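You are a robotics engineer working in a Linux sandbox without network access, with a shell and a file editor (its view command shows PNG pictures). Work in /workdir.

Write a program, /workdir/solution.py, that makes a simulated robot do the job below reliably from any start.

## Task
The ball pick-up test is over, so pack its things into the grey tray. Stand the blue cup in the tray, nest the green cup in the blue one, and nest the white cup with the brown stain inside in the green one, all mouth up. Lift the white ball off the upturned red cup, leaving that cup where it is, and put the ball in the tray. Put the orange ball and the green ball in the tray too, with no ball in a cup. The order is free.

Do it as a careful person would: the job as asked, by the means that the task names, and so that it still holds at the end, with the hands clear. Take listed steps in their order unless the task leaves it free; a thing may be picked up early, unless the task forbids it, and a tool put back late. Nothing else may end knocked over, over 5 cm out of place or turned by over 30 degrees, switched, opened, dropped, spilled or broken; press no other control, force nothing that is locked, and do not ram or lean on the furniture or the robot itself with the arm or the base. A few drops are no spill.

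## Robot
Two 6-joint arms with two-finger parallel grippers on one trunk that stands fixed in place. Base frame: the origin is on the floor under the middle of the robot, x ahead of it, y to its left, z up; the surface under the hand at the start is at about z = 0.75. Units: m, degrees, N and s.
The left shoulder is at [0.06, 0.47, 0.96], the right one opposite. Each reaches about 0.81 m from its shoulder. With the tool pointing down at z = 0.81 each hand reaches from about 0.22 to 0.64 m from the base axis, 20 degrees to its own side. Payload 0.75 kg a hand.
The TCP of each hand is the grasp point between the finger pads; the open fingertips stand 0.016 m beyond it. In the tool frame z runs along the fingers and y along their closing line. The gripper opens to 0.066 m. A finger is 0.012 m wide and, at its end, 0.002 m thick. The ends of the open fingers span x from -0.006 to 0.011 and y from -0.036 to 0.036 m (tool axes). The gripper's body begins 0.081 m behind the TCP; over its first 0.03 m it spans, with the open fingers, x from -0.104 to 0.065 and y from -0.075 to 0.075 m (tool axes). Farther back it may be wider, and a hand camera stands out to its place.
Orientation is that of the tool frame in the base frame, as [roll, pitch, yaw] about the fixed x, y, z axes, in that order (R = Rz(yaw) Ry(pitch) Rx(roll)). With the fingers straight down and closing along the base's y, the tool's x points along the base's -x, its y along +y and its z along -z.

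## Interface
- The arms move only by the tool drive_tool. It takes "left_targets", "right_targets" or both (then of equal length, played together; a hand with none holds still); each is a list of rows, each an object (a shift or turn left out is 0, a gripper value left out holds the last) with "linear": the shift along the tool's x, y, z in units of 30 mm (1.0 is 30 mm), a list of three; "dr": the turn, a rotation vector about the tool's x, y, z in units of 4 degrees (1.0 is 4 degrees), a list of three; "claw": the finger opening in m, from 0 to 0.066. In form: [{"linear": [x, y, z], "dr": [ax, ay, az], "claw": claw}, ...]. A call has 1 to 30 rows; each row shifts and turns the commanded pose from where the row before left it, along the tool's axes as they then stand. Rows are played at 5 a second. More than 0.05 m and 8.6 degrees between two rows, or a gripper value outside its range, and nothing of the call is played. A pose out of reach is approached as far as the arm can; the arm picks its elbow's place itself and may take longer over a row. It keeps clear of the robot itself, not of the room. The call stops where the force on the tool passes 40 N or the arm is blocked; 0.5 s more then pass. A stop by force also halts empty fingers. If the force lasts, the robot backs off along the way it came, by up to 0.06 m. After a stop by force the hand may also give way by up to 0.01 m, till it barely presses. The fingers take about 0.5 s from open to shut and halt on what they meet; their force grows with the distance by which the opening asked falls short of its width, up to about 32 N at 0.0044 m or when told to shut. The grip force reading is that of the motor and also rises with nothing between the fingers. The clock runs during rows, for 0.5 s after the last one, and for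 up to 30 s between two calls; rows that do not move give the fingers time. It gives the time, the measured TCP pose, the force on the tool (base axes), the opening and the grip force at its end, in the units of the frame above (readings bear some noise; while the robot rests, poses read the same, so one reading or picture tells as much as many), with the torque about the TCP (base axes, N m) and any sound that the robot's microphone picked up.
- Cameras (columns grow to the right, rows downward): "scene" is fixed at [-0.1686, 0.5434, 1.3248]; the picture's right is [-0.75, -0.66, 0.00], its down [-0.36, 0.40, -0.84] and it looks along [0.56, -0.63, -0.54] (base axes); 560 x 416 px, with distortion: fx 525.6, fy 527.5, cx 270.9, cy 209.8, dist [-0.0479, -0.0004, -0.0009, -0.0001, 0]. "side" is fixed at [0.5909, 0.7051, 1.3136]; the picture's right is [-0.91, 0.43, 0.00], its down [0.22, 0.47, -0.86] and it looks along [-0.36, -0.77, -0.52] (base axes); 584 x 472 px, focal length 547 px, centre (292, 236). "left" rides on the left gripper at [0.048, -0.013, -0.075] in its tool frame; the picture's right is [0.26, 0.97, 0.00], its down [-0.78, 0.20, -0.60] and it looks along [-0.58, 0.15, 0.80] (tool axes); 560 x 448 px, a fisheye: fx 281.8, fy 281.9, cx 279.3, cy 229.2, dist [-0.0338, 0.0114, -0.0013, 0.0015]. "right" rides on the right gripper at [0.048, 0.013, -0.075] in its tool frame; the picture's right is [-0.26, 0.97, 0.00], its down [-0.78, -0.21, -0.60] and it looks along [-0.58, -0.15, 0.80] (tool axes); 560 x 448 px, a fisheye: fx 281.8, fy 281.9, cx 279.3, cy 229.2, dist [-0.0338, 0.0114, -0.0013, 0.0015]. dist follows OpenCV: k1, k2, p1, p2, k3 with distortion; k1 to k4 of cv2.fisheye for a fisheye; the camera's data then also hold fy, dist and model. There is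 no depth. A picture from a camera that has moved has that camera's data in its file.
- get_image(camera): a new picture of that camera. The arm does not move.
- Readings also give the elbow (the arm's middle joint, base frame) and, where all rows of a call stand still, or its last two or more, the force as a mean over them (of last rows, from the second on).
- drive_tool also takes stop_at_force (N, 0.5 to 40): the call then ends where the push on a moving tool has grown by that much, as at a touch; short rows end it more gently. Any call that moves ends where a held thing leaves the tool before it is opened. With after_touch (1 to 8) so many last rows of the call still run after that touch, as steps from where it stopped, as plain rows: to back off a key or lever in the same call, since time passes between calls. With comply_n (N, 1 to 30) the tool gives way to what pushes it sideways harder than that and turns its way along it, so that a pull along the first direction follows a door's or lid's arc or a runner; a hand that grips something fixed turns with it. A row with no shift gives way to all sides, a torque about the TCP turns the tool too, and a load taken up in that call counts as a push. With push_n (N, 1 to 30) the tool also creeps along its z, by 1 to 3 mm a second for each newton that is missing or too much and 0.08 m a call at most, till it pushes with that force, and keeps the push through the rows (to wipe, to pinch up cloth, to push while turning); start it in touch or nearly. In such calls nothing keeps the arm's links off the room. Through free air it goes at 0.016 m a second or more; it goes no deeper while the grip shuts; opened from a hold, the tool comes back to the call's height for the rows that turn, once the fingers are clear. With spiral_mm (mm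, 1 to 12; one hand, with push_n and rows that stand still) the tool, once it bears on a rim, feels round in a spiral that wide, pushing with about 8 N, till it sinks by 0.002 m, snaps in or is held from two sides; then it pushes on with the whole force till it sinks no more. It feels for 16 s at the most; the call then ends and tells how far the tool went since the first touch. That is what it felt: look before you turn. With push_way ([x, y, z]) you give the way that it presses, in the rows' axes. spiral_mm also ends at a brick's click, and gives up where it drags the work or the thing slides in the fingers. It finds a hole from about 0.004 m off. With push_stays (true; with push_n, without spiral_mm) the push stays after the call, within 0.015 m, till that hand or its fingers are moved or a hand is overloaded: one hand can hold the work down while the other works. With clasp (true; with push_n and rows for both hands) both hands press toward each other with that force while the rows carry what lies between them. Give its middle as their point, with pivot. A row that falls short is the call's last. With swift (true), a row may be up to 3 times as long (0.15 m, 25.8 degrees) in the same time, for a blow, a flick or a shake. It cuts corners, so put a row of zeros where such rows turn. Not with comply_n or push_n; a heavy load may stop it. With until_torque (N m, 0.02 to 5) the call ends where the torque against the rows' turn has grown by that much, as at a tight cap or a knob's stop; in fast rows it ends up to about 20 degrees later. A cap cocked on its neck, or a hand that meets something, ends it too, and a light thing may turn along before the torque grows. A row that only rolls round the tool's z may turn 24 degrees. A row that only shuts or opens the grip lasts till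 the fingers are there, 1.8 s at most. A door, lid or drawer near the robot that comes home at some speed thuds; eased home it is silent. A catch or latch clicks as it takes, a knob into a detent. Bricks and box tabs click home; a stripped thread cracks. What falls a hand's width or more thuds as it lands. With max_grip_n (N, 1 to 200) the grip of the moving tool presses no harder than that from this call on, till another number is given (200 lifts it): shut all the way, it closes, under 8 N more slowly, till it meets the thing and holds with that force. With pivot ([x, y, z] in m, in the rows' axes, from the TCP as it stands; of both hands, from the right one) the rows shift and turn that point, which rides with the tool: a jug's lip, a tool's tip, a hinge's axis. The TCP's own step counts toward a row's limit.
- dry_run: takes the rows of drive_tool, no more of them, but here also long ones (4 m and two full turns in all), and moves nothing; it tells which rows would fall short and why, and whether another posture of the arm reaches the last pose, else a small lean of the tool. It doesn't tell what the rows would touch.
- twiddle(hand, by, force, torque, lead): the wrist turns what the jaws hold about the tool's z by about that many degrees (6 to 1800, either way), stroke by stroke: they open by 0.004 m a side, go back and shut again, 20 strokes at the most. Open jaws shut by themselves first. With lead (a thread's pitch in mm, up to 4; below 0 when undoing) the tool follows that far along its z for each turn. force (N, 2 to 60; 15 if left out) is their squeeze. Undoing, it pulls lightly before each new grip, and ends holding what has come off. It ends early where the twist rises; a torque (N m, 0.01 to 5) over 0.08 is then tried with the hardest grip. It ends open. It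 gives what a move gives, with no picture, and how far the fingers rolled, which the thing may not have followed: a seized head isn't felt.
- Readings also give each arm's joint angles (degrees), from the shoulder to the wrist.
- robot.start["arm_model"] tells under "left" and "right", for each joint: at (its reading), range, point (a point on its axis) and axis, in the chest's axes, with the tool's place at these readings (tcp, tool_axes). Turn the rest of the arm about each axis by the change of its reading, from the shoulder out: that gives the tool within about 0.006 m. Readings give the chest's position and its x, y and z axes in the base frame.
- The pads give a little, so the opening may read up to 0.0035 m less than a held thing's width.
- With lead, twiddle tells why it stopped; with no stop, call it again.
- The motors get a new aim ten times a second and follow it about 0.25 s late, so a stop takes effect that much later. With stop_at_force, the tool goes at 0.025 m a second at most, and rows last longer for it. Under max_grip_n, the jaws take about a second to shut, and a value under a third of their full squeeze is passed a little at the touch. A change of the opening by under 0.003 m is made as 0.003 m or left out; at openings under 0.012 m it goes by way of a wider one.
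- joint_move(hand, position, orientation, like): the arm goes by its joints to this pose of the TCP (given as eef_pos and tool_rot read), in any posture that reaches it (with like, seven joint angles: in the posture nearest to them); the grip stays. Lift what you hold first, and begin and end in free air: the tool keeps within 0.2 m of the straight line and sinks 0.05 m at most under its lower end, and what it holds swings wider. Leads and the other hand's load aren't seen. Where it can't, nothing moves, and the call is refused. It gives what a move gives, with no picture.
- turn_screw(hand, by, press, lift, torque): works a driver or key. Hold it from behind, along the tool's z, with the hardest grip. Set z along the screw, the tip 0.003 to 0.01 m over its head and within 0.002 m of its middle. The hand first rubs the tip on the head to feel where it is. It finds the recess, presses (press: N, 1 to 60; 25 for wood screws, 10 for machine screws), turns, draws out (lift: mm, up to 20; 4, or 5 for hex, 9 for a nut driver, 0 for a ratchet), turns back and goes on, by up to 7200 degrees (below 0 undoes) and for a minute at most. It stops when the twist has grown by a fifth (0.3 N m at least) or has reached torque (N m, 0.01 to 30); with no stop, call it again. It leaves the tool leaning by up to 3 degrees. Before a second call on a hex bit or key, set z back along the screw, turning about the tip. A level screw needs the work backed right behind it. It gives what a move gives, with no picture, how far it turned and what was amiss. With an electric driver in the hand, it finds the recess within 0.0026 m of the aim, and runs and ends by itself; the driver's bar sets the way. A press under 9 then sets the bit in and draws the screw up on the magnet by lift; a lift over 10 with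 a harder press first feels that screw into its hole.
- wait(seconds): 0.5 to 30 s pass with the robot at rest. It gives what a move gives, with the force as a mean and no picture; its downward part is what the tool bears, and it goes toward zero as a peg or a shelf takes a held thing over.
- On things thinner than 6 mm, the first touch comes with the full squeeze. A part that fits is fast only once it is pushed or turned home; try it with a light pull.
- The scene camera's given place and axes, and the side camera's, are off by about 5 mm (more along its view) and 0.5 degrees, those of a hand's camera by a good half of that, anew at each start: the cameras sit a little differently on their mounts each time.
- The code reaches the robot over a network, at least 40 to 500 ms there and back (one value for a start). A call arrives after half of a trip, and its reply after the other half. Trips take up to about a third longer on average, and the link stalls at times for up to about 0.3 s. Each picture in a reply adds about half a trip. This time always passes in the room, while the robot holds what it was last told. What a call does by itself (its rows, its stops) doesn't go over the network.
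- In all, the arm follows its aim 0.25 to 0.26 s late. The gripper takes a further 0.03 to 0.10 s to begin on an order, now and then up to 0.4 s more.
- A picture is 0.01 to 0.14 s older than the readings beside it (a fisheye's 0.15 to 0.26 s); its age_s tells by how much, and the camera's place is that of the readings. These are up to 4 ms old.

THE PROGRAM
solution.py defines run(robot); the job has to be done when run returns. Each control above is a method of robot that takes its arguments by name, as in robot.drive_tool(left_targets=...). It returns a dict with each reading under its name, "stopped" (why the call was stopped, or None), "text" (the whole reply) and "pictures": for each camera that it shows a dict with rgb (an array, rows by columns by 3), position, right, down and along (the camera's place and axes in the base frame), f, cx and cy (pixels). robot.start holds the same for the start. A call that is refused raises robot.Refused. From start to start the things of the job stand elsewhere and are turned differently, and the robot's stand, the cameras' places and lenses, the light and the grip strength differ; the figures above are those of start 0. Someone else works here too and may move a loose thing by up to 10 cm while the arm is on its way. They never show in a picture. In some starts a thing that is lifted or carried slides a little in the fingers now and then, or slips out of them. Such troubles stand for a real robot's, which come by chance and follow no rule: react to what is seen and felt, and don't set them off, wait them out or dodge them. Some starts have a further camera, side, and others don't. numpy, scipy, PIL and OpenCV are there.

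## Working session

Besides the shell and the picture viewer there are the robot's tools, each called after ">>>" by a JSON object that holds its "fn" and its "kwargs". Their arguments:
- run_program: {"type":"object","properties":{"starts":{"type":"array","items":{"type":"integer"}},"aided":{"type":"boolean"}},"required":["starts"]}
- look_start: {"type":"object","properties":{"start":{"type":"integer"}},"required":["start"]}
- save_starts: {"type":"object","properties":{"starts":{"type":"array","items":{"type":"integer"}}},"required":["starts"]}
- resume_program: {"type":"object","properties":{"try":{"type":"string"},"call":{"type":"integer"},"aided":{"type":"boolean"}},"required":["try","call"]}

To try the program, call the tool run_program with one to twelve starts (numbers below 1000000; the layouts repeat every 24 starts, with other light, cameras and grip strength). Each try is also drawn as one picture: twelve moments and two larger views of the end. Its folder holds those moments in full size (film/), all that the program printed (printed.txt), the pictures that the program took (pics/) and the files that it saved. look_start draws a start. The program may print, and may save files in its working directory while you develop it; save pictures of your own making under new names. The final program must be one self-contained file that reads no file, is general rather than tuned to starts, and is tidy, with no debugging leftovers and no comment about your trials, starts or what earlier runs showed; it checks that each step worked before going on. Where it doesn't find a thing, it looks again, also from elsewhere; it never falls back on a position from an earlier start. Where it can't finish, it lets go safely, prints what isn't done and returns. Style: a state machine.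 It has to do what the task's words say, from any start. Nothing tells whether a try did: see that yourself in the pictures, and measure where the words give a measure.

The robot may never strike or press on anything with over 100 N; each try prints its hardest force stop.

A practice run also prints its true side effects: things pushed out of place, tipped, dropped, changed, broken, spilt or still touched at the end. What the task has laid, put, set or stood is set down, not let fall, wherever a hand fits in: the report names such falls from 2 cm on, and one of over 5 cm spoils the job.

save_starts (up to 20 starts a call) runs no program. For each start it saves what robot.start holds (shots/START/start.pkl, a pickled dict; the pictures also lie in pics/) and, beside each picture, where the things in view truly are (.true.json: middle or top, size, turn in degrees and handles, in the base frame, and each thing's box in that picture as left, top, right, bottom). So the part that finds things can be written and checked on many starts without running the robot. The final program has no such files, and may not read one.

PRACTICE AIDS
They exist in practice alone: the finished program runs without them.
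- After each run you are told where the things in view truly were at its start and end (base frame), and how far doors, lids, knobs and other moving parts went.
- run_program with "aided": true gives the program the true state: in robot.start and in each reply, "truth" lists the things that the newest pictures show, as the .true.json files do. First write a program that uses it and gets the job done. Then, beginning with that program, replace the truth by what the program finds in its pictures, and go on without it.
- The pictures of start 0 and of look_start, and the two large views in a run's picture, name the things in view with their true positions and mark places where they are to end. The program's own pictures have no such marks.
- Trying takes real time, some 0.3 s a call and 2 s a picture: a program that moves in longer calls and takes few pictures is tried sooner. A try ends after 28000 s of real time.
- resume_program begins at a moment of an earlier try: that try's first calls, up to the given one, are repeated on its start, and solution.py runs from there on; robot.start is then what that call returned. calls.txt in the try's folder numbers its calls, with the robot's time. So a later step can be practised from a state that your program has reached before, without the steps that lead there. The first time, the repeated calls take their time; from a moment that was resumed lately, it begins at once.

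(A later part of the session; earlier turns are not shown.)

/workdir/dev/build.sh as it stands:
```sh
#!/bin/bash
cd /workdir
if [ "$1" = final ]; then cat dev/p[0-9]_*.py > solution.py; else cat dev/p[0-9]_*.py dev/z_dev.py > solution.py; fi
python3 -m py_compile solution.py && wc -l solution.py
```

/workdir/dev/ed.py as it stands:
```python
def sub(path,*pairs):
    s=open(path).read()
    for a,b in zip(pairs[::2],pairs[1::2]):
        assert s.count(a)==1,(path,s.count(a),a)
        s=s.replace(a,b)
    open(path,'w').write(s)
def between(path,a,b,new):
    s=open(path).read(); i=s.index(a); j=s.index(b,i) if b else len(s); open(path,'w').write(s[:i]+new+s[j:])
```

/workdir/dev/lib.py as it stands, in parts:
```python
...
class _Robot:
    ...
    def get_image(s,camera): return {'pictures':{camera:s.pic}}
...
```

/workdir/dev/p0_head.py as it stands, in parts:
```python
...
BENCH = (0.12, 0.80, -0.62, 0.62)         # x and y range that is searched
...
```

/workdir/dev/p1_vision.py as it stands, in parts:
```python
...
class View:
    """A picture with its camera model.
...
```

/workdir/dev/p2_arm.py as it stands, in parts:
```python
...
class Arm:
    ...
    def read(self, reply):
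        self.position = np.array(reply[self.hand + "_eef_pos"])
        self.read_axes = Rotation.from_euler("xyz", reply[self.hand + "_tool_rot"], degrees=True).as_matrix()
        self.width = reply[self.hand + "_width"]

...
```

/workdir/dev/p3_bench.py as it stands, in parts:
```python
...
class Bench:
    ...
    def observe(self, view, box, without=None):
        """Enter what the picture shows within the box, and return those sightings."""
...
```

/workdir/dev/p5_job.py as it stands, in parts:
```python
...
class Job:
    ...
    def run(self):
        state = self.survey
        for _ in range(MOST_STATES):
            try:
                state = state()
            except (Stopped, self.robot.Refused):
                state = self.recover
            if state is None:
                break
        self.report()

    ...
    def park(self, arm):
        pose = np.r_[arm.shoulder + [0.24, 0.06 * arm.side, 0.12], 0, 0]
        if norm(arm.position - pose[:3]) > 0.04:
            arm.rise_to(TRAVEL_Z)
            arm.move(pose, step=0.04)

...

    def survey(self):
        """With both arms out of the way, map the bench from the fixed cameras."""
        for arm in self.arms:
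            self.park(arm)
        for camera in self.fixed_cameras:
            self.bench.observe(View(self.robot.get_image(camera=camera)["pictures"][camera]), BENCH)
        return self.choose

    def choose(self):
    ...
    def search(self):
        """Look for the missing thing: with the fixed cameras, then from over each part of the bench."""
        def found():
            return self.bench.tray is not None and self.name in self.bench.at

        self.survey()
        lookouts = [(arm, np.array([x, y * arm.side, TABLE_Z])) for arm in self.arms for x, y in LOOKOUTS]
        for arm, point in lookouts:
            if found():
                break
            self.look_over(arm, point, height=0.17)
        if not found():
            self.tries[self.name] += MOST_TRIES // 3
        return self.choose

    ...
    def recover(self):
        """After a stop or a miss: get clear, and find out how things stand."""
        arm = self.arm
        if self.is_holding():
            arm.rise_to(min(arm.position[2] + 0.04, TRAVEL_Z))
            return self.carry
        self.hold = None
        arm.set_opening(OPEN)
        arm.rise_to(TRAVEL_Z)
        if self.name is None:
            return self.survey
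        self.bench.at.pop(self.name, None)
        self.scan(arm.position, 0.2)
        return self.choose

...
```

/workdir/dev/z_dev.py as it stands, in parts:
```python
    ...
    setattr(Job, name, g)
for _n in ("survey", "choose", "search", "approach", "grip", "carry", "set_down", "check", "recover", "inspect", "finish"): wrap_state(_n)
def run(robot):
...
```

View /workdir/view/see.png

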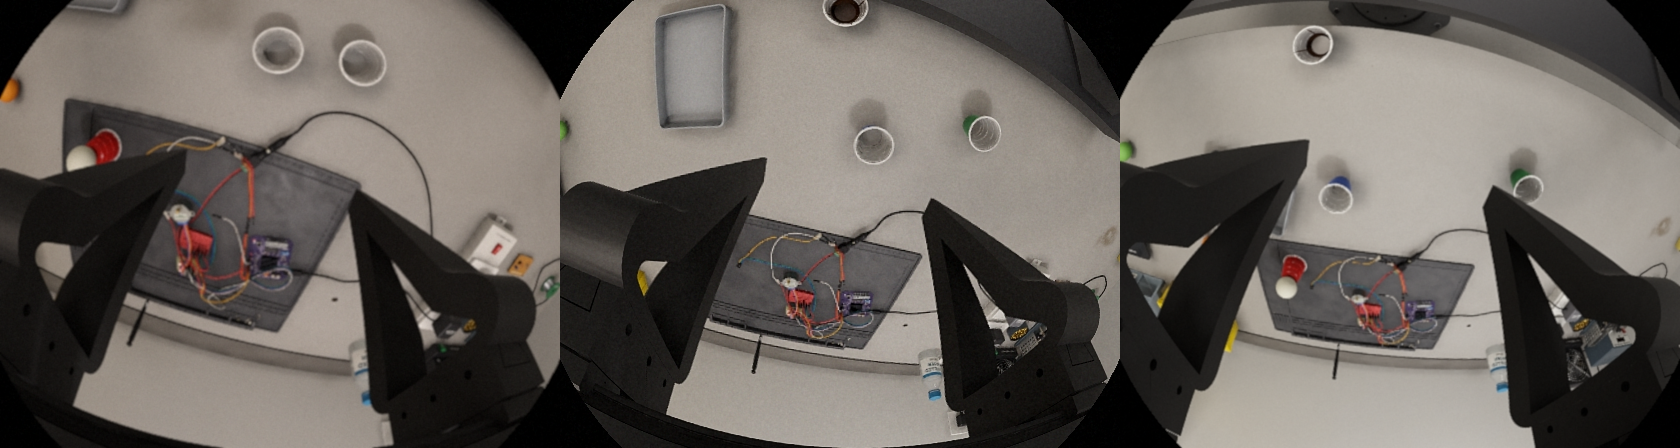

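```bash
cd /workdir && python3 - <<'E'
exec(open('dev/ed.py').read())
sub('dev/p5_job.py',
"np.r_[arm.shoulder + [0.24, 0.06 * arm.side, 0.12], 0, 0]","np.r_[arm.shoulder + [0.33, 0.1 * arm.side, 0.07], 0.3 * arm.side, 0]",
"        state = self.survey\n","        state = self.begin\n",
'''    def survey(self):
        """With both arms out of the way, map the bench from the fixed cameras."""
        for arm in self.arms:
            self.park(arm)
        for camera in self.fixed_cameras:
            self.bench.observe(View(self.robot.get_image(camera=camera)["pictures"][camera]), BENCH)
        return self.choose
''','''    def begin(self):
        """Map the bench from the fixed cameras' first pictures."""
        for camera in self.fixed_cameras:
            self.bench.observe(View(self.robot.start["pictures"][camera]), BENCH)
        return self.choose
''',
"        self.survey()\n","""        for arm in self.arms:
            self.park(arm)
        for camera in self.fixed_cameras:
            self.bench.observe(View(self.robot.get_image(camera=camera)["pictures"][camera]), BENCH)
""",
"""        if self.name is None:
            return self.survey
""","")
sub('dev/z_dev.py','"survey", ','"begin", ')
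E
dev/build.sh
```

```text
1517 solution.py
```

>>> {"fn": "run_program", "kwargs": {"starts": [0,1,2,3], "aided": true}}

```text
start 0: the program ran to its end; ended at 262 s after 143 calls; force stops 0; side effects: none; picture: runs/007_start0/film.png
truly, at the start (base frame, m): small plastic cup middle [0.425, 0.239, 0.772], turned 115.0 degrees; ball tray top [0.336, -0.028, 0.754], turned 106.0 degrees; small plastic cup middle [0.281, 0.282, 0.772], turned -99.0 degrees; stained plastic cup middle [0.343, 0.163, 0.772], turned -14.0 degrees; table tennis ball middle [0.587, 0.07, 0.816], turned -90.0 degrees; table tennis ball middle [0.524, -0.099, 0.77], turned -85.0 degrees; table tennis ball middle [0.34, -0.174, 0.77], turned 44.0 degrees; ball tray middle [0.336, -0.028, 0.764], turned 106.0 degrees; barrel power plug middle [0.52, 0.297, 0.761], turned -124.0 degrees; barrel power jack middle [0.546, 0.279, 0.76], turned -124.0 degrees; small plastic cup middle [0.587, 0.07, 0.774], turned -90.0 degrees; taped wire joint middle [0.541, 0.246, 0.755], turned -104.0 degrees; red spare wire middle [0.58, 0.284, 0.759]; orange extension wire middle [0.584, 0.283, 0.76]; brown extension wire middle [0.585, 0.281, 0.76]; motor power cord middle [0.513, 0.492, 0.758]
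truly, at the end (base frame, m): small plastic cup middle [0.304, 0.016, 0.776], turned 39.0 degrees; ball tray top [0.337, -0.028, 0.754], turned 106.0 degrees; small plastic cup middle [0.304, 0.016, 0.783], turned -118.0 degrees; stained plastic cup middle [0.304, 0.016, 0.789], turned -29.0 degrees; table tennis ball middle [0.353, -0.023, 0.774], turned -72.0 degrees; table tennis ball middle [0.315, -0.065, 0.774], turned 76.0 degrees; table tennis ball middle [0.368, -0.075, 0.774], turned 94.0 degrees; ball tray middle [0.337, -0.028, 0.764], turned 106.0 degrees; bench scale tare button middle [0.474, -0.515, 0.769], slid to -0.0 (shut 0.0, open 0.002); battery tester slider middle [0.508, -0.691, 0.779], slid to -0.0 (shut 0.0, open 0.012); cleaning cloth middle [0.3, -0.668, 0.753], its own corners [[0.192, -0.577, 0.756], [0.207, -0.775, 0.754], [0.406, -0.759, 0.753], [0.391, -0.56, 0.753]], 100% lying open; motor power cord middle [0.513, 0.492, 0.758]; battery tester middle [0.53, -0.66, 0.767], turned -90.0 degrees; bench scale middle [0.56, -0.46, 0.759], turned -90.0 degrees; battery middle [0.655, -0.621, 0.757], turned 84.0 degrees; battery middle [0.655, -0.666, 0.757], turned 89.0 degrees
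truly, parts that move: bench scale tare button slides from 0 (shut) to 2 (open) mm: -0 at the start, -0 to -0 on the way, -0 at the end; battery tester slider slides from 0 (shut) to 12 (open) mm: -0 at the start, -0 to -0 on the way, -0 at the end; motor shaft turns from 0 (shut) to 360 (open) degrees: -0 at the start, -0 to -0 on the way, -0 at the end; tool box clasp turns from 0 (shut) to 80 (open) degrees: 0 at the start, 0 to 0 on the way, 0 at the end; tool box handle turns from 0 (shut) to 90 (open) degrees: -0 at the start, -0 to -0 on the way, -0 at the end; tool box lid turns from 0 (shut) to 100 (open) degrees: -0 at the start, -0 to -0 on the way, -0 at the end; bench power switch turns from -10 (shut) to 10 (open) degrees: 10 at the start, 10 to 10 on the way, 10 at the end
Everything is packed.
t 262.2 real 481 cpu 27 pics 40 {'blue cup': 1, 'green cup': 1, 'white cup': 1, 'white ball': 2, 'orange ball': 1, 'green ball': 1}

start 1: the program ran to its end; ended at 302 s after 154 calls; force stops 0; side effects: none; picture: runs/007_start1/film.png
truly, at the start (base frame, m): small plastic cup middle [0.364, 0.212, 0.772], turned -103.0 degrees; ball tray top [0.293, -0.071, 0.754], turned 85.0 degrees; small plastic cup middle [0.343, 0.295, 0.772], turned 36.0 degrees; stained plastic cup middle [0.279, 0.066, 0.772], turned -154.0 degrees; table tennis ball middle [0.537, 0.02, 0.816], turned -90.0 degrees; table tennis ball middle [0.476, -0.201, 0.77], turned -14.0 degrees; table tennis ball middle [0.303, -0.279, 0.77], turned -24.0 degrees; ball tray middle [0.293, -0.071, 0.764], turned 85.0 degrees; barrel power plug middle [0.47, 0.247, 0.761], turned -124.0 degrees; barrel power jack middle [0.496, 0.229, 0.76], turned -124.0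 degrees; taped wire joint middle [0.491, 0.196, 0.755], turned -104.0 degrees; red spare wire middle [0.53, 0.234, 0.759]; orange extension wire middle [0.534, 0.233, 0.76]; brown extension wire middle [0.535, 0.231, 0.76]; white return wire middle [0.539, 0.127, 0.754]; yellow link wire middle [0.531, 0.106, 0.755]
truly, at the end (base frame, m): small plastic cup middle [0.277, -0.019, 0.776], turned -145.0 degrees; ball tray top [0.293, -0.071, 0.754], turned 85.0 degrees; small plastic cup middle [0.277, -0.019, 0.783], turned 2.0 degrees; stained plastic cup middle [0.277, -0.019, 0.789], turned -143.0 degrees; table tennis ball middle [0.329, -0.012, 0.774], turned 120.0 degrees; table tennis ball middle [0.274, -0.102, 0.774], turned -45.0 degrees; table tennis ball middle [0.319, -0.113, 0.774], turned -68.0 degrees; ball tray middle [0.293, -0.071, 0.764], turned 85.0 degrees; bench scale tare button middle [0.424, -0.565, 0.769], slid to -0.0 (shut 0.0, open 0.002); bench power switch middle [0.475, 0.65, 0.781], turned to 10.0 degrees (shut -10.0, open 10.0); motor power adapter middle [0.547, 0.644, 0.799], turned -90.0 degrees; bench scale middle [0.51, -0.51, 0.759], turned -90.0 degrees; motor power cord middle [0.463, 0.442, 0.758]; battery tester slider middle [0.458, -0.741, 0.779], slid to -0.0 (shut 0.0, open 0.012); battery tester middle [0.48, -0.71, 0.767], turned -90.0 degrees; cleaning cloth middle [0.25, -0.718, 0.753], its own corners [[0.142, -0.627, 0.756], [0.157, -0.825, 0.754], [0.356, -0.809, 0.753], [0.341, -0.61, 0.753]], 100% lying open
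truly, parts that move: bench scale tare button slides from 0 (shut) to 2 (open) mm: -0 at the start, -0 to -0 on the way, -0 at the end; battery tester slider slides from 0 (shut) to 12 (open) mm: -0 at the start, -0 to -0 on the way, -0 at the end; bench power switch turns from -10 (shut) to 10 (open) degrees: 10 at the start, 10 to 10 on the way, 10 at the end; motor shaft turns from 0 (shut) to 360 (open) degrees: -0 at the start, -0 to -0 on the way, -0 at the end; tool box clasp turns from 0 (shut) to 80 (open) degrees: 0 at the start, 0 to 0 on the way, 0 at the end; tool box handle turns from 0 (shut) to 90 (open) degrees: -0 at the start, -0 to -0 on the way, -0 at the end; tool box lid turns from 0 (shut) to 100 (open) degrees: -0 at the start, -0 to -0 on the way, -0 at the end
Everything is packed.
t 301.8 real 542 cpu 36 pics 47 {'blue cup': 1, 'green cup': 1, 'white cup': 1, 'white ball': 2, 'orange ball': 1, 'green ball': 1}

start 2: the program ran to its end; ended at 514 s after 207 calls; force stops 0; side effects: none; picture: runs/007_start2/film.png
truly, at the start (base frame, m): small plastic cup middle [0.305, 0.253, 0.772], turned -52.0 degrees; ball tray top [0.459, 0.052, 0.754], turned -90.0 degrees; small plastic cup middle [0.371, 0.451, 0.772], turned -75.0 degrees; stained plastic cup middle [0.32, 0.144, 0.772], turned -63.0 degrees; table tennis ball middle [0.587, 0.07, 0.816], turned -90.0 degrees; table tennis ball middle [0.42, -0.123, 0.77], turned 20.0 degrees; table tennis ball middle [0.386, -0.235, 0.77], turned -101.0 degrees; ball tray middle [0.459, 0.052, 0.764], turned -90.0 degrees; small plastic cup middle [0.587, 0.07, 0.774], turned -90.0 degrees; barrel power plug middle [0.52, 0.297, 0.761], turned -124.0 degrees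; barrel power jack middle [0.546, 0.279, 0.76], turned -124.0 degrees; yellow link wire middle [0.581, 0.156, 0.755]; motor power cord middle [0.513, 0.492, 0.758]; taped wire joint middle [0.541, 0.246, 0.755], turned -104.0 degrees; red spare wire middle [0.58, 0.284, 0.759]; orange extension wire middle [0.584, 0.283, 0.76]
truly, at the end (base frame, m): small plastic cup middle [0.437, 0.106, 0.776], turned -55.0 degrees; ball tray top [0.462, 0.05, 0.754], turned -89.0 degrees; small plastic cup middle [0.437, 0.106, 0.783], turned -115.0 degrees; stained plastic cup middle [0.437, 0.106, 0.789], turned -55.0 degrees; table tennis ball middle [0.477, 0.071, 0.774], turned -83.0 degrees; table tennis ball middle [0.472, -0.007, 0.774], turned -88.0 degrees; table tennis ball middle [0.446, 0.042, 0.774], turned -115.0 degrees; ball tray middle [0.462, 0.05, 0.764], turned -89.0 degrees; bench scale tare button middle [0.474, -0.515, 0.769], slid to -0.0 (shut 0.0, open 0.002); battery tester slider middle [0.508, -0.691, 0.779], slid to -0.0 (shut 0.0, open 0.012); cleaning cloth middle [0.3, -0.668, 0.753], its own corners [[0.192, -0.577, 0.756], [0.207, -0.775, 0.754], [0.406, -0.759, 0.753], [0.391, -0.56, 0.753]], 100% lying open; motor power cord middle [0.513, 0.492, 0.758]; battery tester middle [0.53, -0.66, 0.767], turned -90.0 degrees; bench scale middle [0.56, -0.46, 0.759], turned -90.0 degrees; battery middle [0.655, -0.622, 0.757], turned 84.0 degrees; battery middle [0.655, -0.667, 0.757], turned 89.0 degrees
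truly, parts that move: bench scale tare button slides from 0 (shut) to 2 (open) mm: -0 at the start, -0 to -0 on the way, -0 at the end; battery tester slider slides from 0 (shut) to 12 (open) mm: -0 at the start, -0 to -0 on the way, -0 at the end; bench power switch turns from -10 (shut) to 10 (open) degrees: 10 at the start, 10 to 10 on the way, 10 at the end; motor shaft turns from 0 (shut) to 360 (open) degrees: -0 at the start, -0 to -0 on the way, -0 at the end; tool box clasp turns from 0 (shut) to 80 (open) degrees: 0 at the start, 0 to 0 on the way, 0 at the end; tool box handle turns from 0 (shut) to 90 (open) degrees: -0 at the start, -0 to -0 on the way, -0 at the end; tool box lid turns from 0 (shut) to 100 (open) degrees: -0 at the start, -0 to -0 on the way, -0 at the end
Everything is packed.
t 514.2 real 899 cpu 114 pics 72 {'blue cup': 1, 'green cup': 1, 'white cup': 1, 'white ball': 8, 'orange ball': 1, 'green ball': 1}

start 3: the program ran to its end; ended at 259 s after 144 calls; force stops 0; side effects: none; picture: runs/007_start3/film.png
truly, at the start (base frame, m): small plastic cup middle [0.342, 0.136, 0.772], turned -42.0 degrees; ball tray top [0.374, -0.086, 0.754], turned 82.0 degrees; small plastic cup middle [0.429, 0.207, 0.772], turned -51.0 degrees; stained plastic cup middle [0.203, 0.258, 0.772], turned -99.0 degrees; table tennis ball middle [0.587, 0.07, 0.816], turned -90.0 degrees; table tennis ball middle [0.521, -0.197, 0.77], turned 112.0 degrees; table tennis ball middle [0.414, -0.226, 0.77], turned -35.0 degrees; ball tray middle [0.374, -0.086, 0.764], turned 82.0 degrees; bench scale tare button middle [0.474, -0.515, 0.769], slid to -0.0 (shut 0.0, open 0.002); bench scale middle [0.56, -0.46, 0.759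], turned -90.0 degrees; cleaning cloth middle [0.3, -0.668, 0.753], its own corners [[0.192, -0.577, 0.756], [0.207, -0.775, 0.754], [0.406, -0.759, 0.753], [0.391, -0.56, 0.753]], 100% lying open; battery tester middle [0.53, -0.66, 0.767], turned -90.0 degrees; battery middle [0.655, -0.621, 0.757], turned 84.0 degrees; battery middle [0.655, -0.666, 0.757], turned 89.0 degrees; top left parts cabinet drawer middle [0.837, -0.439, 0.998], slid to 0.0 (shut 0.0, open 0.125); barrel power plug middle [0.52, 0.297, 0.761], turned -124.0 degrees
truly, at the end (base frame, m): small plastic cup middle [0.401, -0.034, 0.776], turned -44.0 degrees; ball tray top [0.374, -0.086, 0.754], turned 82.0 degrees; small plastic cup middle [0.401, -0.034, 0.783], turned -66.0 degrees; stained plastic cup middle [0.203, 0.258, 0.772], turned -99.0 degrees; table tennis ball middle [0.357, -0.073, 0.774], turned -69.0 degrees; table tennis ball middle [0.397, -0.115, 0.774], turned 83.0 degrees; table tennis ball middle [0.349, -0.13, 0.774], turned -65.0 degrees; ball tray middle [0.374, -0.086, 0.764], turned 82.0 degrees; bench scale tare button middle [0.474, -0.515, 0.769], slid to -0.0 (shut 0.0, open 0.002); motor power cord middle [0.513, 0.492, 0.758]; bench power switch middle [0.525, 0.7, 0.781], turned to 10.0 degrees (shut -10.0, open 10.0); battery tester slider middle [0.508, -0.691, 0.779], slid to -0.0 (shut 0.0, open 0.012); cleaning cloth middle [0.3, -0.668, 0.753], its own corners [[0.192, -0.577, 0.756], [0.207, -0.775, 0.754], [0.406, -0.759, 0.753], [0.391, -0.56, 0.753]], 100% lying open; battery tester middle [0.53, -0.66, 0.767], turned -90.0 degrees; motor power adapter middle [0.597, 0.694, 0.799], turned -90.0 degrees; bench scale middle [0.56, -0.46,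 0.759], turned -90.0 degrees
truly, parts that move: bench scale tare button slides from 0 (shut) to 2 (open) mm: -0 at the start, -0 to -0 on the way, -0 at the end; top left parts cabinet drawer slides from 0 (shut) to 125 (open) mm: 0 at the start, 0 to 0 on the way, 0 at the end; bench power switch turns from -10 (shut) to 10 (open) degrees: 10 at the start, 10 to 10 on the way, 10 at the end; motor shaft turns from 0 (shut) to 360 (open) degrees: -0 at the start, -0 to -0 on the way, -0 at the end; battery tester slider slides from 0 (shut) to 12 (open) mm: -0 at the start, -0 to -0 on the way, -0 at the end; tool box clasp turns from 0 (shut) to 80 (open) degrees: 0 at the start, 0 to 0 on the way, 0 at the end; tool box handle turns from 0 (shut) to 90 (open) degrees: -0 at the start, -0 to -0 on the way, -0 at the end; tool box lid turns from 0 (shut) to 100 (open) degrees: -0 at the start, -0 to -0 on the way, -0 at the end
Not packed: white cup
t 259.1 real 469 cpu 34 pics 45 {'blue cup': 1, 'green cup': 1, 'white cup': 8, 'white ball': 1, 'orange ball': 1, 'green ball': 1}
```

```bash
cd /workdir && ls dev runs && wc -l dev/p*.py && cat dev/p0_head.py dev/p1_vision.py
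```

```text
dev:
base0.py
build.sh
colstat.py
ed.py
grid.py
grip_overlay.py
lagplot.py
lay.py
lib.py
p0_head.py
p1_vision.py
p2_arm.py
p3_bench.py
p4_plan.py
p5_job.py
see.py
sheet.py
t.py
t_fixed.py
t_hand.py
t_plan.py
t_tips.py
t_tips2.py
z_dev.py

runs:
003_start0
004_start0
005_start15
005_start21
005_start5
006_start0
007_start0
007_start1
007_start2
007_start3
   93 dev/p0_head.py
  449 dev/p1_vision.py
  219 dev/p2_arm.py
  221 dev/p3_bench.py
  128 dev/p4_plan.py
  337 dev/p5_job.py
 1447 total
"""Pack three cups (nested) and three balls into the grey tray.

The fixed cameras give a rough map of the bench. Every grip and every set-down
is then guided by the working hand's own camera, by fitting the known shapes
(cup rim, ball outline, tray outline) to its pictures. A state machine picks the
next step from what is seen, and checks each step before it goes on.
"""
import collections
import copy

import cv2
import numpy as np
from scipy.spatial.transform import Rotation

# Sizes of the things (m).
TABLE_Z = 0.75
BALL_R = 0.02
CUP_H, CUP_R, CUP_FOOT_R = 0.045, 0.025, 0.016
RIM_R, RIM_TUBE = 0.0237, 0.0013          # the rolled rim: a ring of round section
RIM_H = CUP_H - RIM_TUBE
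NEST_RISE = 0.0065
TRAY_HALF = np.array([0.085, 0.055])
TRAY_H, TRAY_WALL, TRAY_FLOOR, TRAY_CORNER = 0.028, 0.003, 0.004, 0.011
ON_RED_CUP = 0.046                        # height of the seat that the upturned cup gives a ball
BENCH = (0.12, 0.80, -0.62, 0.62)         # x and y range that is searched
STAND_FRONT, STAND_TOP = 0.165, 0.81      # the plate that the robot's arms stand on
BACK_ROW, BACK_ROW_TOP = 0.73, 0.89       # the back of the bench, where tall things stand
CLUTTER_H = 0.025                         # taken as the height of other things on the bench

# Heights of the moves (m).
TRAVEL_Z = 0.90                           # of the empty hand
CARRY_Z = 0.812                           # of a carried thing's underside, at least
LAST_DESCENT = 0.036                      # from the last look to where a thing is let go
NEST_RELEASE = 0.016                      # of a cup's rim above that of the cup it is let go in

CUPS = ("blue cup", "green cup", "white cup")          # in nesting order
BALLS = ("white ball", "orange ball", "green ball")

UP = np.array([0.0, 0.0, 1.0])


# ---------------------------------------------------------------- geometry

def rot(vector):
    return Rotation.from_rotvec(np.array(vector, float)).as_matrix()


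def rotvec(matrix):
    return Rotation.from_matrix(matrix).as_rotvec()


def norm(v):
    return np.linalg.norm(v, axis=-1)


def unit(v):
    return v / np.maximum(norm(v), 1e-12)[..., None]


def flat_distance(a, b):
    return norm(np.asarray(a)[..., :2] - np.asarray(b)[..., :2])


def at_height(point, z):
    return np.array([point[0], point[1], z])


def circle(n):
    angle = np.arange(n) * 2 * np.pi / n
    return np.c_[np.cos(angle), np.sin(angle), np.zeros(n)]


def ring(centre, axis, radius, n):
    """n points on the circle about each centre and axis."""
    u = unit(np.cross(axis, [0.31, 0.95, 0.02]))
    v = np.cross(axis, u)
    c = circle(n)
    spokes = c[:, :1] * u[..., None, :] + c[:, 1:2] * v[..., None, :]
    return np.asarray(centre)[..., None, :] + np.asarray(radius)[..., None, None] * spokes


def turn_onto(a, b):
    """The least rotation that takes the unit vector a to b."""
    return rot(unit(np.cross(a, b)) * np.arccos(np.clip(a @ b, -1, 1)))


def degrees_between(a, b):
    return np.degrees(np.arccos(np.clip(a @ b, -1, 1)))


def box_about(point, reach):
    return point[0] - reach, point[0] + reach, point[1] - reach, point[1] + reach


# ------------------------------------------------------------------ vision

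class View:
    """A picture with its camera model.

    `tone` holds, per pixel, log brightness and the log ratios red/green and
    blue/green, all taken against the bare bench as this camera shows it.
    """

    def __init__(self, picture, bench_tone=None):
        self.origin = np.array(picture["position"], float)
        axes = np.array([picture["right"], picture["down"], picture["along"]], float).T
        self.axes = Rotation.from_matrix(axes).as_matrix()
        self.focal = np.array([picture["f"], picture.get("fy", picture["f"])])
        self.centre = np.array([picture["cx"], picture["cy"]])
        self.fisheye = picture.get("model") == "fisheye"
        self.dist = np.zeros(5)
        dist = picture.get("dist", ())
        self.dist[:len(dist)] = dist
        rgb = np.asarray(picture["rgb"], np.float32)
        log = np.log(cv2.GaussianBlur(rgb, (0, 0), 0.7) + 8)
        self.tone = np.dstack([log.mean(2), log[..., 0] - log[..., 1], log[..., 2] - log[..., 1]])
        self.bench_tone = self.measure_bench() if bench_tone is None else bench_tone
        self.tone -= self.bench_tone

    def measure_bench(self):
        tones = self.plan(self.tone, TABLE_Z, (0.22, 0.46, -0.5, 0.5), 0.005).reshape(-1, 3)
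        tones = tones[np.isfinite(tones[:, 0])]
        if len(tones) < 200:
            tones = self.tone.reshape(-1, 3)
        return np.median(tones[tones[:, 0] >= np.median(tones[:, 0])], 0)

    def turn_about(self, pivot, turn):
        self.origin = pivot + turn @ (self.origin - pivot)
        self.axes = turn @ self.axes

    def hiding(self, *solids):
        """A copy of the view in which these convex point sets are blanked out."""
        mask = np.zeros(self.tone.shape[:2], np.uint8)
        for points in solids:
            pixels = np.clip(self.project(points.reshape(-1, 3)), -3000, 3000)
            cv2.fillConvexPoly(mask, cv2.convexHull(np.rint(pixels).astype(np.int32)), 1)
        view = copy.copy(self)
        view.tone = np.where(mask[..., None] > 0, np.float32(np.nan), self.tone)
        return view

    def project(self, points):
        c = (np.asarray(points) - self.origin) @ self.axes
        k = self.dist
        if self.fisheye:
            r = np.maximum(np.hypot(c[..., 0], c[..., 1]), 1e-9)
            t = np.minimum(np.arctan2(r, c[..., 2]), 1.6)
            t2 = t * t
            t = t * (1 + t2 * (k[0] + t2 * (k[1] + t2 * (k[2] + t2 * k[3]))))
            xy = c[..., :2] * (t / r)[..., None]
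        else:
            z = np.maximum(c[..., 2], 1e-3)
            x, y = c[..., 0] / z, c[..., 1] / z
            r2 = np.minimum(x * x + y * y, 1.0)
            g = 1 + r2 * (k[0] + r2 * (k[1] + r2 * k[4]))
            xy = np.stack([x * g + 2 * k[2] * x * y + k[3] * (r2 + 2 * x * x),
                           y * g + 2 * k[3] * x * y + k[2] * (r2 + 2 * y * y)], -1)
        return xy * self.focal + self.centre

    def slide_to(self, point, z):
        """The point at height z that is seen in the same place."""
        ray = point - self.origin
        return self.origin + ray * (z - self.origin[2]) / ray[2]

    def pixels_per_m(self, point):
        return self.focal[0] / norm(point - self.origin)

    def sample(self, image, pixels):
        """Values of the image at these pixels; NaN where nothing is seen."""
        shape = pixels.shape[:-1]
        count = int(np.prod(shape))
        grid = np.zeros((count // 1024 + 1) * 2048, np.float32)
        grid[:2 * count] = np.clip(pixels, -9, 9999).ravel()
        values = cv2.remap(image, grid.reshape(-1, 1024, 2), None, cv2.INTER_LINEAR,
                           borderValue=(np.nan,) * 3)
        values = values.reshape((-1,) + image.shape[2:])[:count].reshape(shape + image.shape[2:])
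        if self.fisheye:
            values[norm(pixels - self.centre) > 1.03 * self.focal[0]] = np.nan
        return values

    def tones_at(self, points):
        return self.sample(self.tone, self.project(points))

    def plan(self, image, z, box, step):
        """The image laid out on the level plane at height z, indexed [x, y]."""
        return self.sample(image, self.project(level_grid(z, box, step)))


def level_grid(z, box, step):
    x, y = np.meshgrid(np.arange(box[0], box[1], step), np.arange(box[2], box[3], step),
                       indexing="ij")
    return np.dstack([x, y, np.full_like(x, z)])


def peaks(scores, points, least, apart, most):
    """The best-scoring points that lie well apart, best first."""
    keep = scores >= least
    scores, points = scores[keep], points[keep]
    found = []
    while len(scores) and len(found) < most:
        best = points[np.argmax(scores)]
        found.append(best)
        keep = flat_distance(points, best) > apart
        scores, points = scores[keep], points[keep]
    return found


def is_colour(tone, colour):
    light, red, blue = tone[..., 0], tone[..., 1], tone[..., 2]
    if colour == "orange ball":
        return (red > 0.2) & (red < 0.75) & (blue < -0.42)
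    if colour == "green ball":
        return (red < -0.17) & (blue < -0.3) & (blue < 1.25 * red)
    if colour == "white ball":
        return (abs(red) < 0.09) & (blue > -0.2) & (blue - red < 0.03) & (light > -0.9)
    if colour == "blue cup":
        return (blue > 0.22) & (red < -0.08)
    if colour == "green cup":
        return (red < -0.25) & (blue < -0.12) & (blue > 1.1 * red)
    if colour == "white cup":
        return (abs(red) < 0.1) & (abs(blue) < 0.12) & (light > -1.2)
    if colour == "red cup":
        return (red > 0.7) & (blue > -0.35)
    if colour == "stain":
        return (red - blue > 0.25) & (red > 0.1) & (light < -0.7)
    raise ValueError(colour)


def channels(tone):
    """Red, green and blue, as shares of the bench's, from a tone."""
    green = tone[..., 0] - (tone[..., 1] + tone[..., 2]) / 3
    return np.exp(np.stack([green + tone[..., 1], green, green + tone[..., 2]], -1))


def fit_outline(view, outline, guess, spread, respond, spans):
    """Fit the parameters of a closed outline to the edges in a picture.

    outline(parameters) gives its points in space. respond(at) gives the edge
    strength (1 for a clear edge), where at(shift) samples the tones across the
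    outline. Returns the parameters, and the share of the outline's points in
    the picture, and of all its points, that lie on an edge.
    """
    guess, spread = np.array(guess, float), np.array(spread, float)
    x = guess.copy()
    for span in spans:
        pixels = view.project(outline(x))
        tangent = unit(np.roll(pixels, -1, 0) - np.roll(pixels, 1, 0))
        normal = np.c_[tangent[:, 1], -tangent[:, 0]]
        normal *= np.sign(np.sum(normal * (pixels - pixels.mean(0))))
        steps = np.arange(-span, span + 0.01, 0.25)

        def at(shift):
            return view.sample(view.tone, pixels[:, None] + (steps + shift)[:, None] * normal[:, None])

        response = respond(at)
        seen = np.isfinite(response).all(1)
        response = np.nan_to_num(response)
        best = np.argmax(response * (1 - 0.25 * (steps / span) ** 2), 1)
        strength = response[np.arange(len(best)), best] * seen * (abs(steps[best]) < span - 0.1)
        edges = pixels + steps[best, None] * normal
        weight = np.clip(strength, 0, 1) ** 2

        def misfit(parameters):
            return np.sum((edges - view.project(outline(parameters))) * normal, 1)

        for scale in (0.6 * span, 0.3 * span, 0.2 * span):
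            error = misfit(x)
            slope = np.stack([(error - misfit(x + d)) * 100 for d in np.diag(spread / 100)], 1)
            w = 2 * weight / (1 + (error / max(scale, 0.5)) ** 2) ** 2
            x += spread * np.linalg.solve(slope.T * w @ slope + np.eye(len(x)),
                                          slope.T * w @ error - (x - guess) / spread)
    hits = np.sum((abs(misfit(x)) < max(1.0, 0.4 * span)) & (strength > 0.5))
    return x, hits / max(seen.sum(), 1), hits / len(seen)


class Sighting:
    """Where a fit put a thing, and how much of its outline was found."""

    def __init__(self, centre, support, cover, axis=UP, yaw=0.0):
        self.centre, self.support, self.cover = centre, support, cover
        self.axis, self.yaw = axis, yaw
        self.named_by_looks = True


def fit_rim(view, centre, axis=UP, height_spread=0.01, tilt_spread=0.08):
    half = max(RIM_TUBE * view.pixels_per_m(centre), 0.9)
    # Close by, the rim's inner edge is sharp only on the side towards the camera.
    towards = unit(ring(centre, axis, RIM_R, 72) - centre) @ unit(np.cross(np.cross(axis, view.origin - centre), axis))
    inner_share = (0.5 + 0.35 * np.clip(half - 2, 0, 1) * np.clip(2 * towards - 0.5, -1, 0.4))[:, None]

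    def outline(x):
        return ring(x[:3], rot([x[3], x[4], 0]) @ axis, RIM_R, 72)

    def respond(at):
        gap = min(1.0, half)
        inner = at(gap - half)[..., 0] - at(-gap - half)[..., 0]
        outer = at(half - gap)[..., 0] - at(half + gap)[..., 0]
        inner, outer = (np.sign(step) * np.log1p(abs(step) / 0.05) for step in (inner, outer))
        return inner_share * inner + (1 - inner_share) * outer

    x, support, cover = fit_outline(
        view, outline, np.r_[centre, 0, 0], [0.01, 0.01, height_spread, tilt_spread, tilt_spread],
        respond, [half + 2, 0.5 * half + 1.5, 2])
    return Sighting(x[:3], support, cover, rot([x[3], x[4], 0]) @ axis)


def rim_scores(view, z, box):
    """For each point of a level grid: how much of a bright rim lies round it."""
    step, margin = 0.001, 30
    wide = np.array(box) + np.array([-1, 1, -1, 1]) * margin * step
    light = view.plan(np.ascontiguousarray(view.tone[..., 0]), z, wide, step)
    light = cv2.GaussianBlur(light, (3, 3), 0.6)
    rows, cols = light.shape[0] - 2 * margin, light.shape[1] - 2 * margin
    total, seen = np.zeros((2, rows, cols), np.float32)
    spokes = circle(40)[:, :2]
    for spoke in spokes:
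        inner, on, outer = (light[i:i + rows, j:j + cols] for i, j in
                            np.rint(margin + np.outer(RIM_R / step + np.array([-3.5, 0, 3.5]), spoke)).astype(int))
        ridge = np.clip((on - np.maximum(inner, outer)) / 0.06 + 0.1, -0.2, 1)
        known = np.isfinite(ridge)
        total += np.where(known, ridge, 0)
        seen += known
    return total / np.maximum(seen, len(spokes) / 2), level_grid(z, wide, step)[margin:-margin, margin:-margin]


def find_rims(view, heights, box, most=6, least=0.3, **spreads):
    """Level cup rims at about one of these heights, best first."""
    maps = [rim_scores(view, z, box) for z in heights]
    scores = np.concatenate([m[0].ravel() for m in maps])
    points = np.concatenate([m[1].reshape(-1, 3) for m in maps])
    return [fit_rim(view, point, **spreads) for point in peaks(scores, points, least, 0.02, most)]


def cup_colours(view, rim):
    """Shares of each colour on the visible outer wall, and of stain inside."""
    depths = np.linspace(0.008, 0.04, 9)
    radii = np.interp(depths, [0, CUP_H], [RIM_R - 0.001, CUP_FOOT_R])
    middles = rim.centre - depths[:, None] * rim.axis
    wall = ring(middles, np.tile(rim.axis, (len(depths), 1)), radii, 36)
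    floor = ring(np.tile(rim.centre - 0.04 * rim.axis, (3, 1)), np.tile(rim.axis, (3, 1)),
                 np.array([0.004, 0.008, 0.011]), 12)

    def off_axis_at_rim(points):
        ray = view.origin - points
        reach = ((rim.centre - points) @ rim.axis) / (ray @ rim.axis)
        return norm(points + reach[..., None] * ray - rim.centre)

    facing = np.sum(unit(wall - middles[:, None]) * unit(view.origin - wall), -1) > 0.25
    shares = {}
    beyond_rim = off_axis_at_rim(wall) > CUP_R + 2.5 / view.pixels_per_m(rim.centre)
    for points, names in ((wall[facing & beyond_rim], CUPS),
                          (floor[off_axis_at_rim(floor) < RIM_R - 0.003], ("stain",))):
        tones = view.tones_at(points)
        tones = tones[np.isfinite(tones[:, 0])]
        if len(tones) >= 5:
            shares.update({name: is_colour(tones, name).mean() for name in names})
    return shares


def ball_outline(view, centre, n, scale=1.0):
    ray = centre - view.origin
    sine = np.minimum(BALL_R / norm(ray), 0.9)
    return ring(centre - ray * (sine ** 2)[..., None], unit(ray),
                scale * BALL_R * np.sqrt(1 - sine ** 2), n)


def tone_step(inner, outer, name):
    """How clearly two tones differ, as at the edge of this ball (1 is clear)."""
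    step = inner - outer
    if name == "white ball":
        return norm(step * [1, 2, 2]) / 0.08
    return norm(step * [0.25, 1, 1]) / 0.15


def fit_ball(view, name, centre, height_spread=0.01):
    size = BALL_R * view.pixels_per_m(centre)
    inset = max(2.0, 0.05 * size)

    def respond(at):
        inner, outer = channels(at(-1)), channels(at(1))
        own = channels(at(-inset - 1))
        step = (inner - outer) / np.mean(own, -1, keepdims=True)
        if name != "white ball":
            step -= 0.7 * np.mean(step, -1, keepdims=True)
        return np.log1p(norm(step) / 0.08) * np.where(is_colour(at(-inset - 1), name), 1, 0.3)

    x, support, cover = fit_outline(
        view, lambda x: ball_outline(view, x, 60), centre, [0.01, 0.01, height_spread],
        respond, [0.15 * size + 2, 0.06 * size + 1.5, 2])
    return Sighting(x, support, cover)


def find_balls(view, name, heights, box, most=3, least=0.3, **spreads):
    """Balls of this colour with their middle at about one of these heights, best first."""
    points = np.concatenate([level_grid(z, box, 0.003).reshape(-1, 3) for z in heights])
    for scale in (0.1, 0.55):
        inside = is_colour(view.tones_at(ball_outline(view, points, 6, scale)), name)
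        points = points[inside.mean(1) > 0.45]
    if not len(points):
        return []
    core, inner, outer = (view.tones_at(ball_outline(view, points, 20, s)) for s in (0.5, 0.84, 1.16))
    contrast = np.nan_to_num(np.clip(tone_step(inner, outer, name) / 1.5, 0, 1))
    even = np.nan_to_num(np.clip(1.5 - norm(core - inner) / 0.4, 0, 1))
    scores = np.sum(contrast * even * is_colour(inner, name) * is_colour(core, name), 1)
    scores /= np.maximum(np.isfinite(inner + outer)[..., 0].sum(1), 12)
    return [fit_ball(view, name, point, **spreads) for point in peaks(scores, points, least, 0.025, most)]


def tray_edge(n=80):
    """Points round the tray's outer wall in its own frame, with their normals."""
    straight = TRAY_HALF - TRAY_CORNER
    arcs = [np.r_[straight * corner, 0] + TRAY_CORNER * circle(24)[np.arange(6 * i, 6 * i + 7) % 24]
            for i, corner in enumerate([(1, 1), (-1, 1), (-1, -1), (1, -1)])]
    path = np.vstack(arcs + [arcs[0][:1]])
    length = np.r_[0, np.cumsum(norm(np.diff(path, axis=0)))]
    marks = np.linspace(0, length[-1], n, endpoint=False)
    points = np.stack([np.interp(marks, length, path[:, i]) for i in range(3)], 1)
    return points, unit(np.cross(np.roll(points, -1, 0) - np.roll(points, 1, 0), UP))


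TRAY_EDGE, TRAY_NORMALS = tray_edge()


def tray_tint(tone):
    return tone[..., 2] - tone[..., 1]


def fit_tray(view, centre, yaw, stray, height_spread, tilt_spread):
    """Fit the tray's silhouette, up to `stray` from the guess; its centre is the middle of its underside."""
    turn = rot(yaw * UP)
    facing = np.sum(TRAY_NORMALS @ turn.T * (view.origin - centre - TRAY_EDGE @ turn.T), 1) > 0
    shape = TRAY_EDGE + np.where(facing, 0.001, TRAY_H)[:, None] * UP
    scale = view.pixels_per_m(centre)
    gap = max(2.0, 0.0015 * scale)

    def outline(x):
        return x[:3] + shape @ (rot([x[4], x[5], 0]) @ rot(x[3] * UP)).T

    def respond(at):
        inner, outer = (tray_tint(at(side * gap) + at(side * gap * 2)) / 2 for side in (-1, 1))
        step = cv2.blur(inner - outer, (5, 1))
        return step / 0.06 * ((inner < 0.3) & (outer > -0.12))

    x, support, cover = fit_outline(
        view, outline, np.r_[centre, yaw, 0, 0], [stray, stray, height_spread, 10 * stray, tilt_spread, tilt_spread],
        respond, [stray * scale + 1, stray / 2 * scale + 1, 0.002 * scale + 2.5, 0.001 * scale + 3])
    return Sighting(x[:3], support, cover, rot([x[4], x[5], 0]) @ UP, x[3])


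def find_tray(view, box, yaws):
    """The place and yaw of the patch of the tray's size that is most bluer than the bench round it."""
    step, margin = 0.003, 38
    wide = np.array(box) + np.array([-1, 1, -1, 1]) * margin * step
    z = TABLE_Z + TRAY_H / 2
    tone = view.plan(view.tone, z, wide, step)
    tint = tray_tint(tone)
    usable = (tone[..., 0] > -0.9) & (tint > -0.1) & (tint < 0.2)
    vote = np.where(usable, np.clip((tint - 0.05) / 0.03, -1, 1), 0).astype(np.float32)
    offsets = level_grid(0, np.array([-margin, margin + 0.5, -margin, margin + 0.5]) * step, step)
    best = (-np.inf, None, None)
    for yaw in yaws:
        outside = np.max(abs(offsets @ rot(yaw * UP))[..., :2] - TRAY_HALF, -1)
        inner, band = outside < 0, (outside > 0.006) & (outside < 0.022)
        template = (inner / inner.sum() - band / band.sum()).astype(np.float32)
        scores = cv2.matchTemplate(vote, template, cv2.TM_CCORR) / 2
        i, j = np.unravel_index(np.argmax(scores), scores.shape)
        if scores[i, j] > best[0]:
            best = scores[i, j], np.array([box[0] + i * step, box[2] + j * step, TABLE_Z]), yaw
    return best[1:]


def find_red_cup(view):
    """Where the upturned red cup stands, or None."""
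    points = level_grid(TABLE_Z, BENCH, 0.003).reshape(-1, 3)
    heights = np.array([0.01, 0.02, 0.03])
    wall = ring(heights[:, None] * UP, np.tile(UP, (3, 1)),
                np.interp(heights, [0, CUP_H], [RIM_R - 0.002, CUP_FOOT_R]), 12).reshape(-1, 3)
    points = points[is_colour(view.tones_at(points[:, None] + wall[12:24:3]), "red cup").any(1)]
    if not len(points):
        return None
    facing = unit(wall * [1, 1, 0]) @ unit(view.origin - points).T > -0.1
    red = is_colour(view.tones_at(points[:, None] + wall), "red cup") & facing.T
    around = is_colour(view.tones_at(points[:, None] + 0.034 * circle(12)), "red cup")
    scores = red.sum(1) / facing.sum(0) - around.mean(1)
    if scores.max() < 0.6:
        return None
    best = points[np.argmax(scores)]
    return points[(scores > scores.max() - 0.08) & (flat_distance(points, best) < 0.015)].mean(0)


def bare_bench(view):
    """On a 5 mm grid over the bench: where this picture shows the bare top."""
    tone = view.plan(view.tone, TABLE_Z, BENCH, 0.005)
    return (abs(tone[..., 0]) < 0.4) & (abs(tone[..., 1]) < 0.06) & (abs(tray_tint(tone)) < 0.05)


def fingertip_edges(width):
    """Points on the fingertips' outlines in the tool frame, and their edges' directions."""
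    along = np.linspace(0.15, 0.85, 8)[:, None]
    points, directions = [], []
    for side in (-1, 1):
        pad, back = side * width / 2, side * (width / 2 + 0.0023)
        corners = np.array([[0.0116, back + side * 0.0063, 0.0], [0.0082, back, 0.016],
                            [0.0082, pad, 0.016], [-0.0015, pad, 0.016], [-0.0053, pad, -0.004]])
        for a, b in corners[[[0, 1], [2, 3], [3, 4]]]:
            points.append(a + along * (b - a))
            directions.append(np.tile(-side * unit(b - a), (8, 1)))
    return np.vstack(points), np.vstack(directions)


def fit_fingertips(view, tcp, axes, width):
    """By how much (tool axes) the fingertips seem shifted, and the share of their edges found."""
    points, directions = fingertip_edges(width)
    light = np.exp(view.tone[..., 0])

    def pixels(shift):
        return view.project(tcp + (points + shift) @ axes.T)

    tangent = unit(pixels(0.001 * directions) - pixels(0))
    normal = np.c_[tangent[:, 1], -tangent[:, 0]]

    def contrast(places, normals, gap):
        outside, inside = (view.sample(light, places + side * gap * normals) for side in (1, -1))
        return np.nan_to_num(outside - inside) * (view.sample(light, places - 3 * normals) < 0.45)

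    steps = np.arange(-0.012, 0.0121, 0.001)
    shifts = np.stack(np.meshgrid(steps, steps, steps[::2]), -1).reshape(-1, 3)
    scores = np.clip(contrast(pixels(shifts[:, None]), normal, 3), 0, 0.15).mean(1)
    shift = shifts[np.argmax(scores - 0.5 * norm(shifts))]
    for span in (4, 2):
        offsets = np.arange(-span, span + 0.01, 0.25)
        places = pixels(shift)[:, None] + offsets[:, None] * normal[:, None]
        response = contrast(places, normal[:, None], 1)
        edges = places[np.arange(len(places)), np.argmax(response, 1)]
        found = response.max(1) > 0.04
        for _ in range(3):
            error = np.sum((edges - pixels(shift)) * normal, 1)
            slope = np.stack([np.sum((pixels(shift + d) - pixels(shift)) * normal, 1)
                              for d in 0.001 * np.eye(3)], 1)
            w = found / (1 + error ** 2)
            shift = shift + 0.001 * np.linalg.solve(slope.T * w @ slope + 0.1 * np.eye(3), slope.T * w @ error)
    return shift, np.mean(found & (abs(error) < 1))
```

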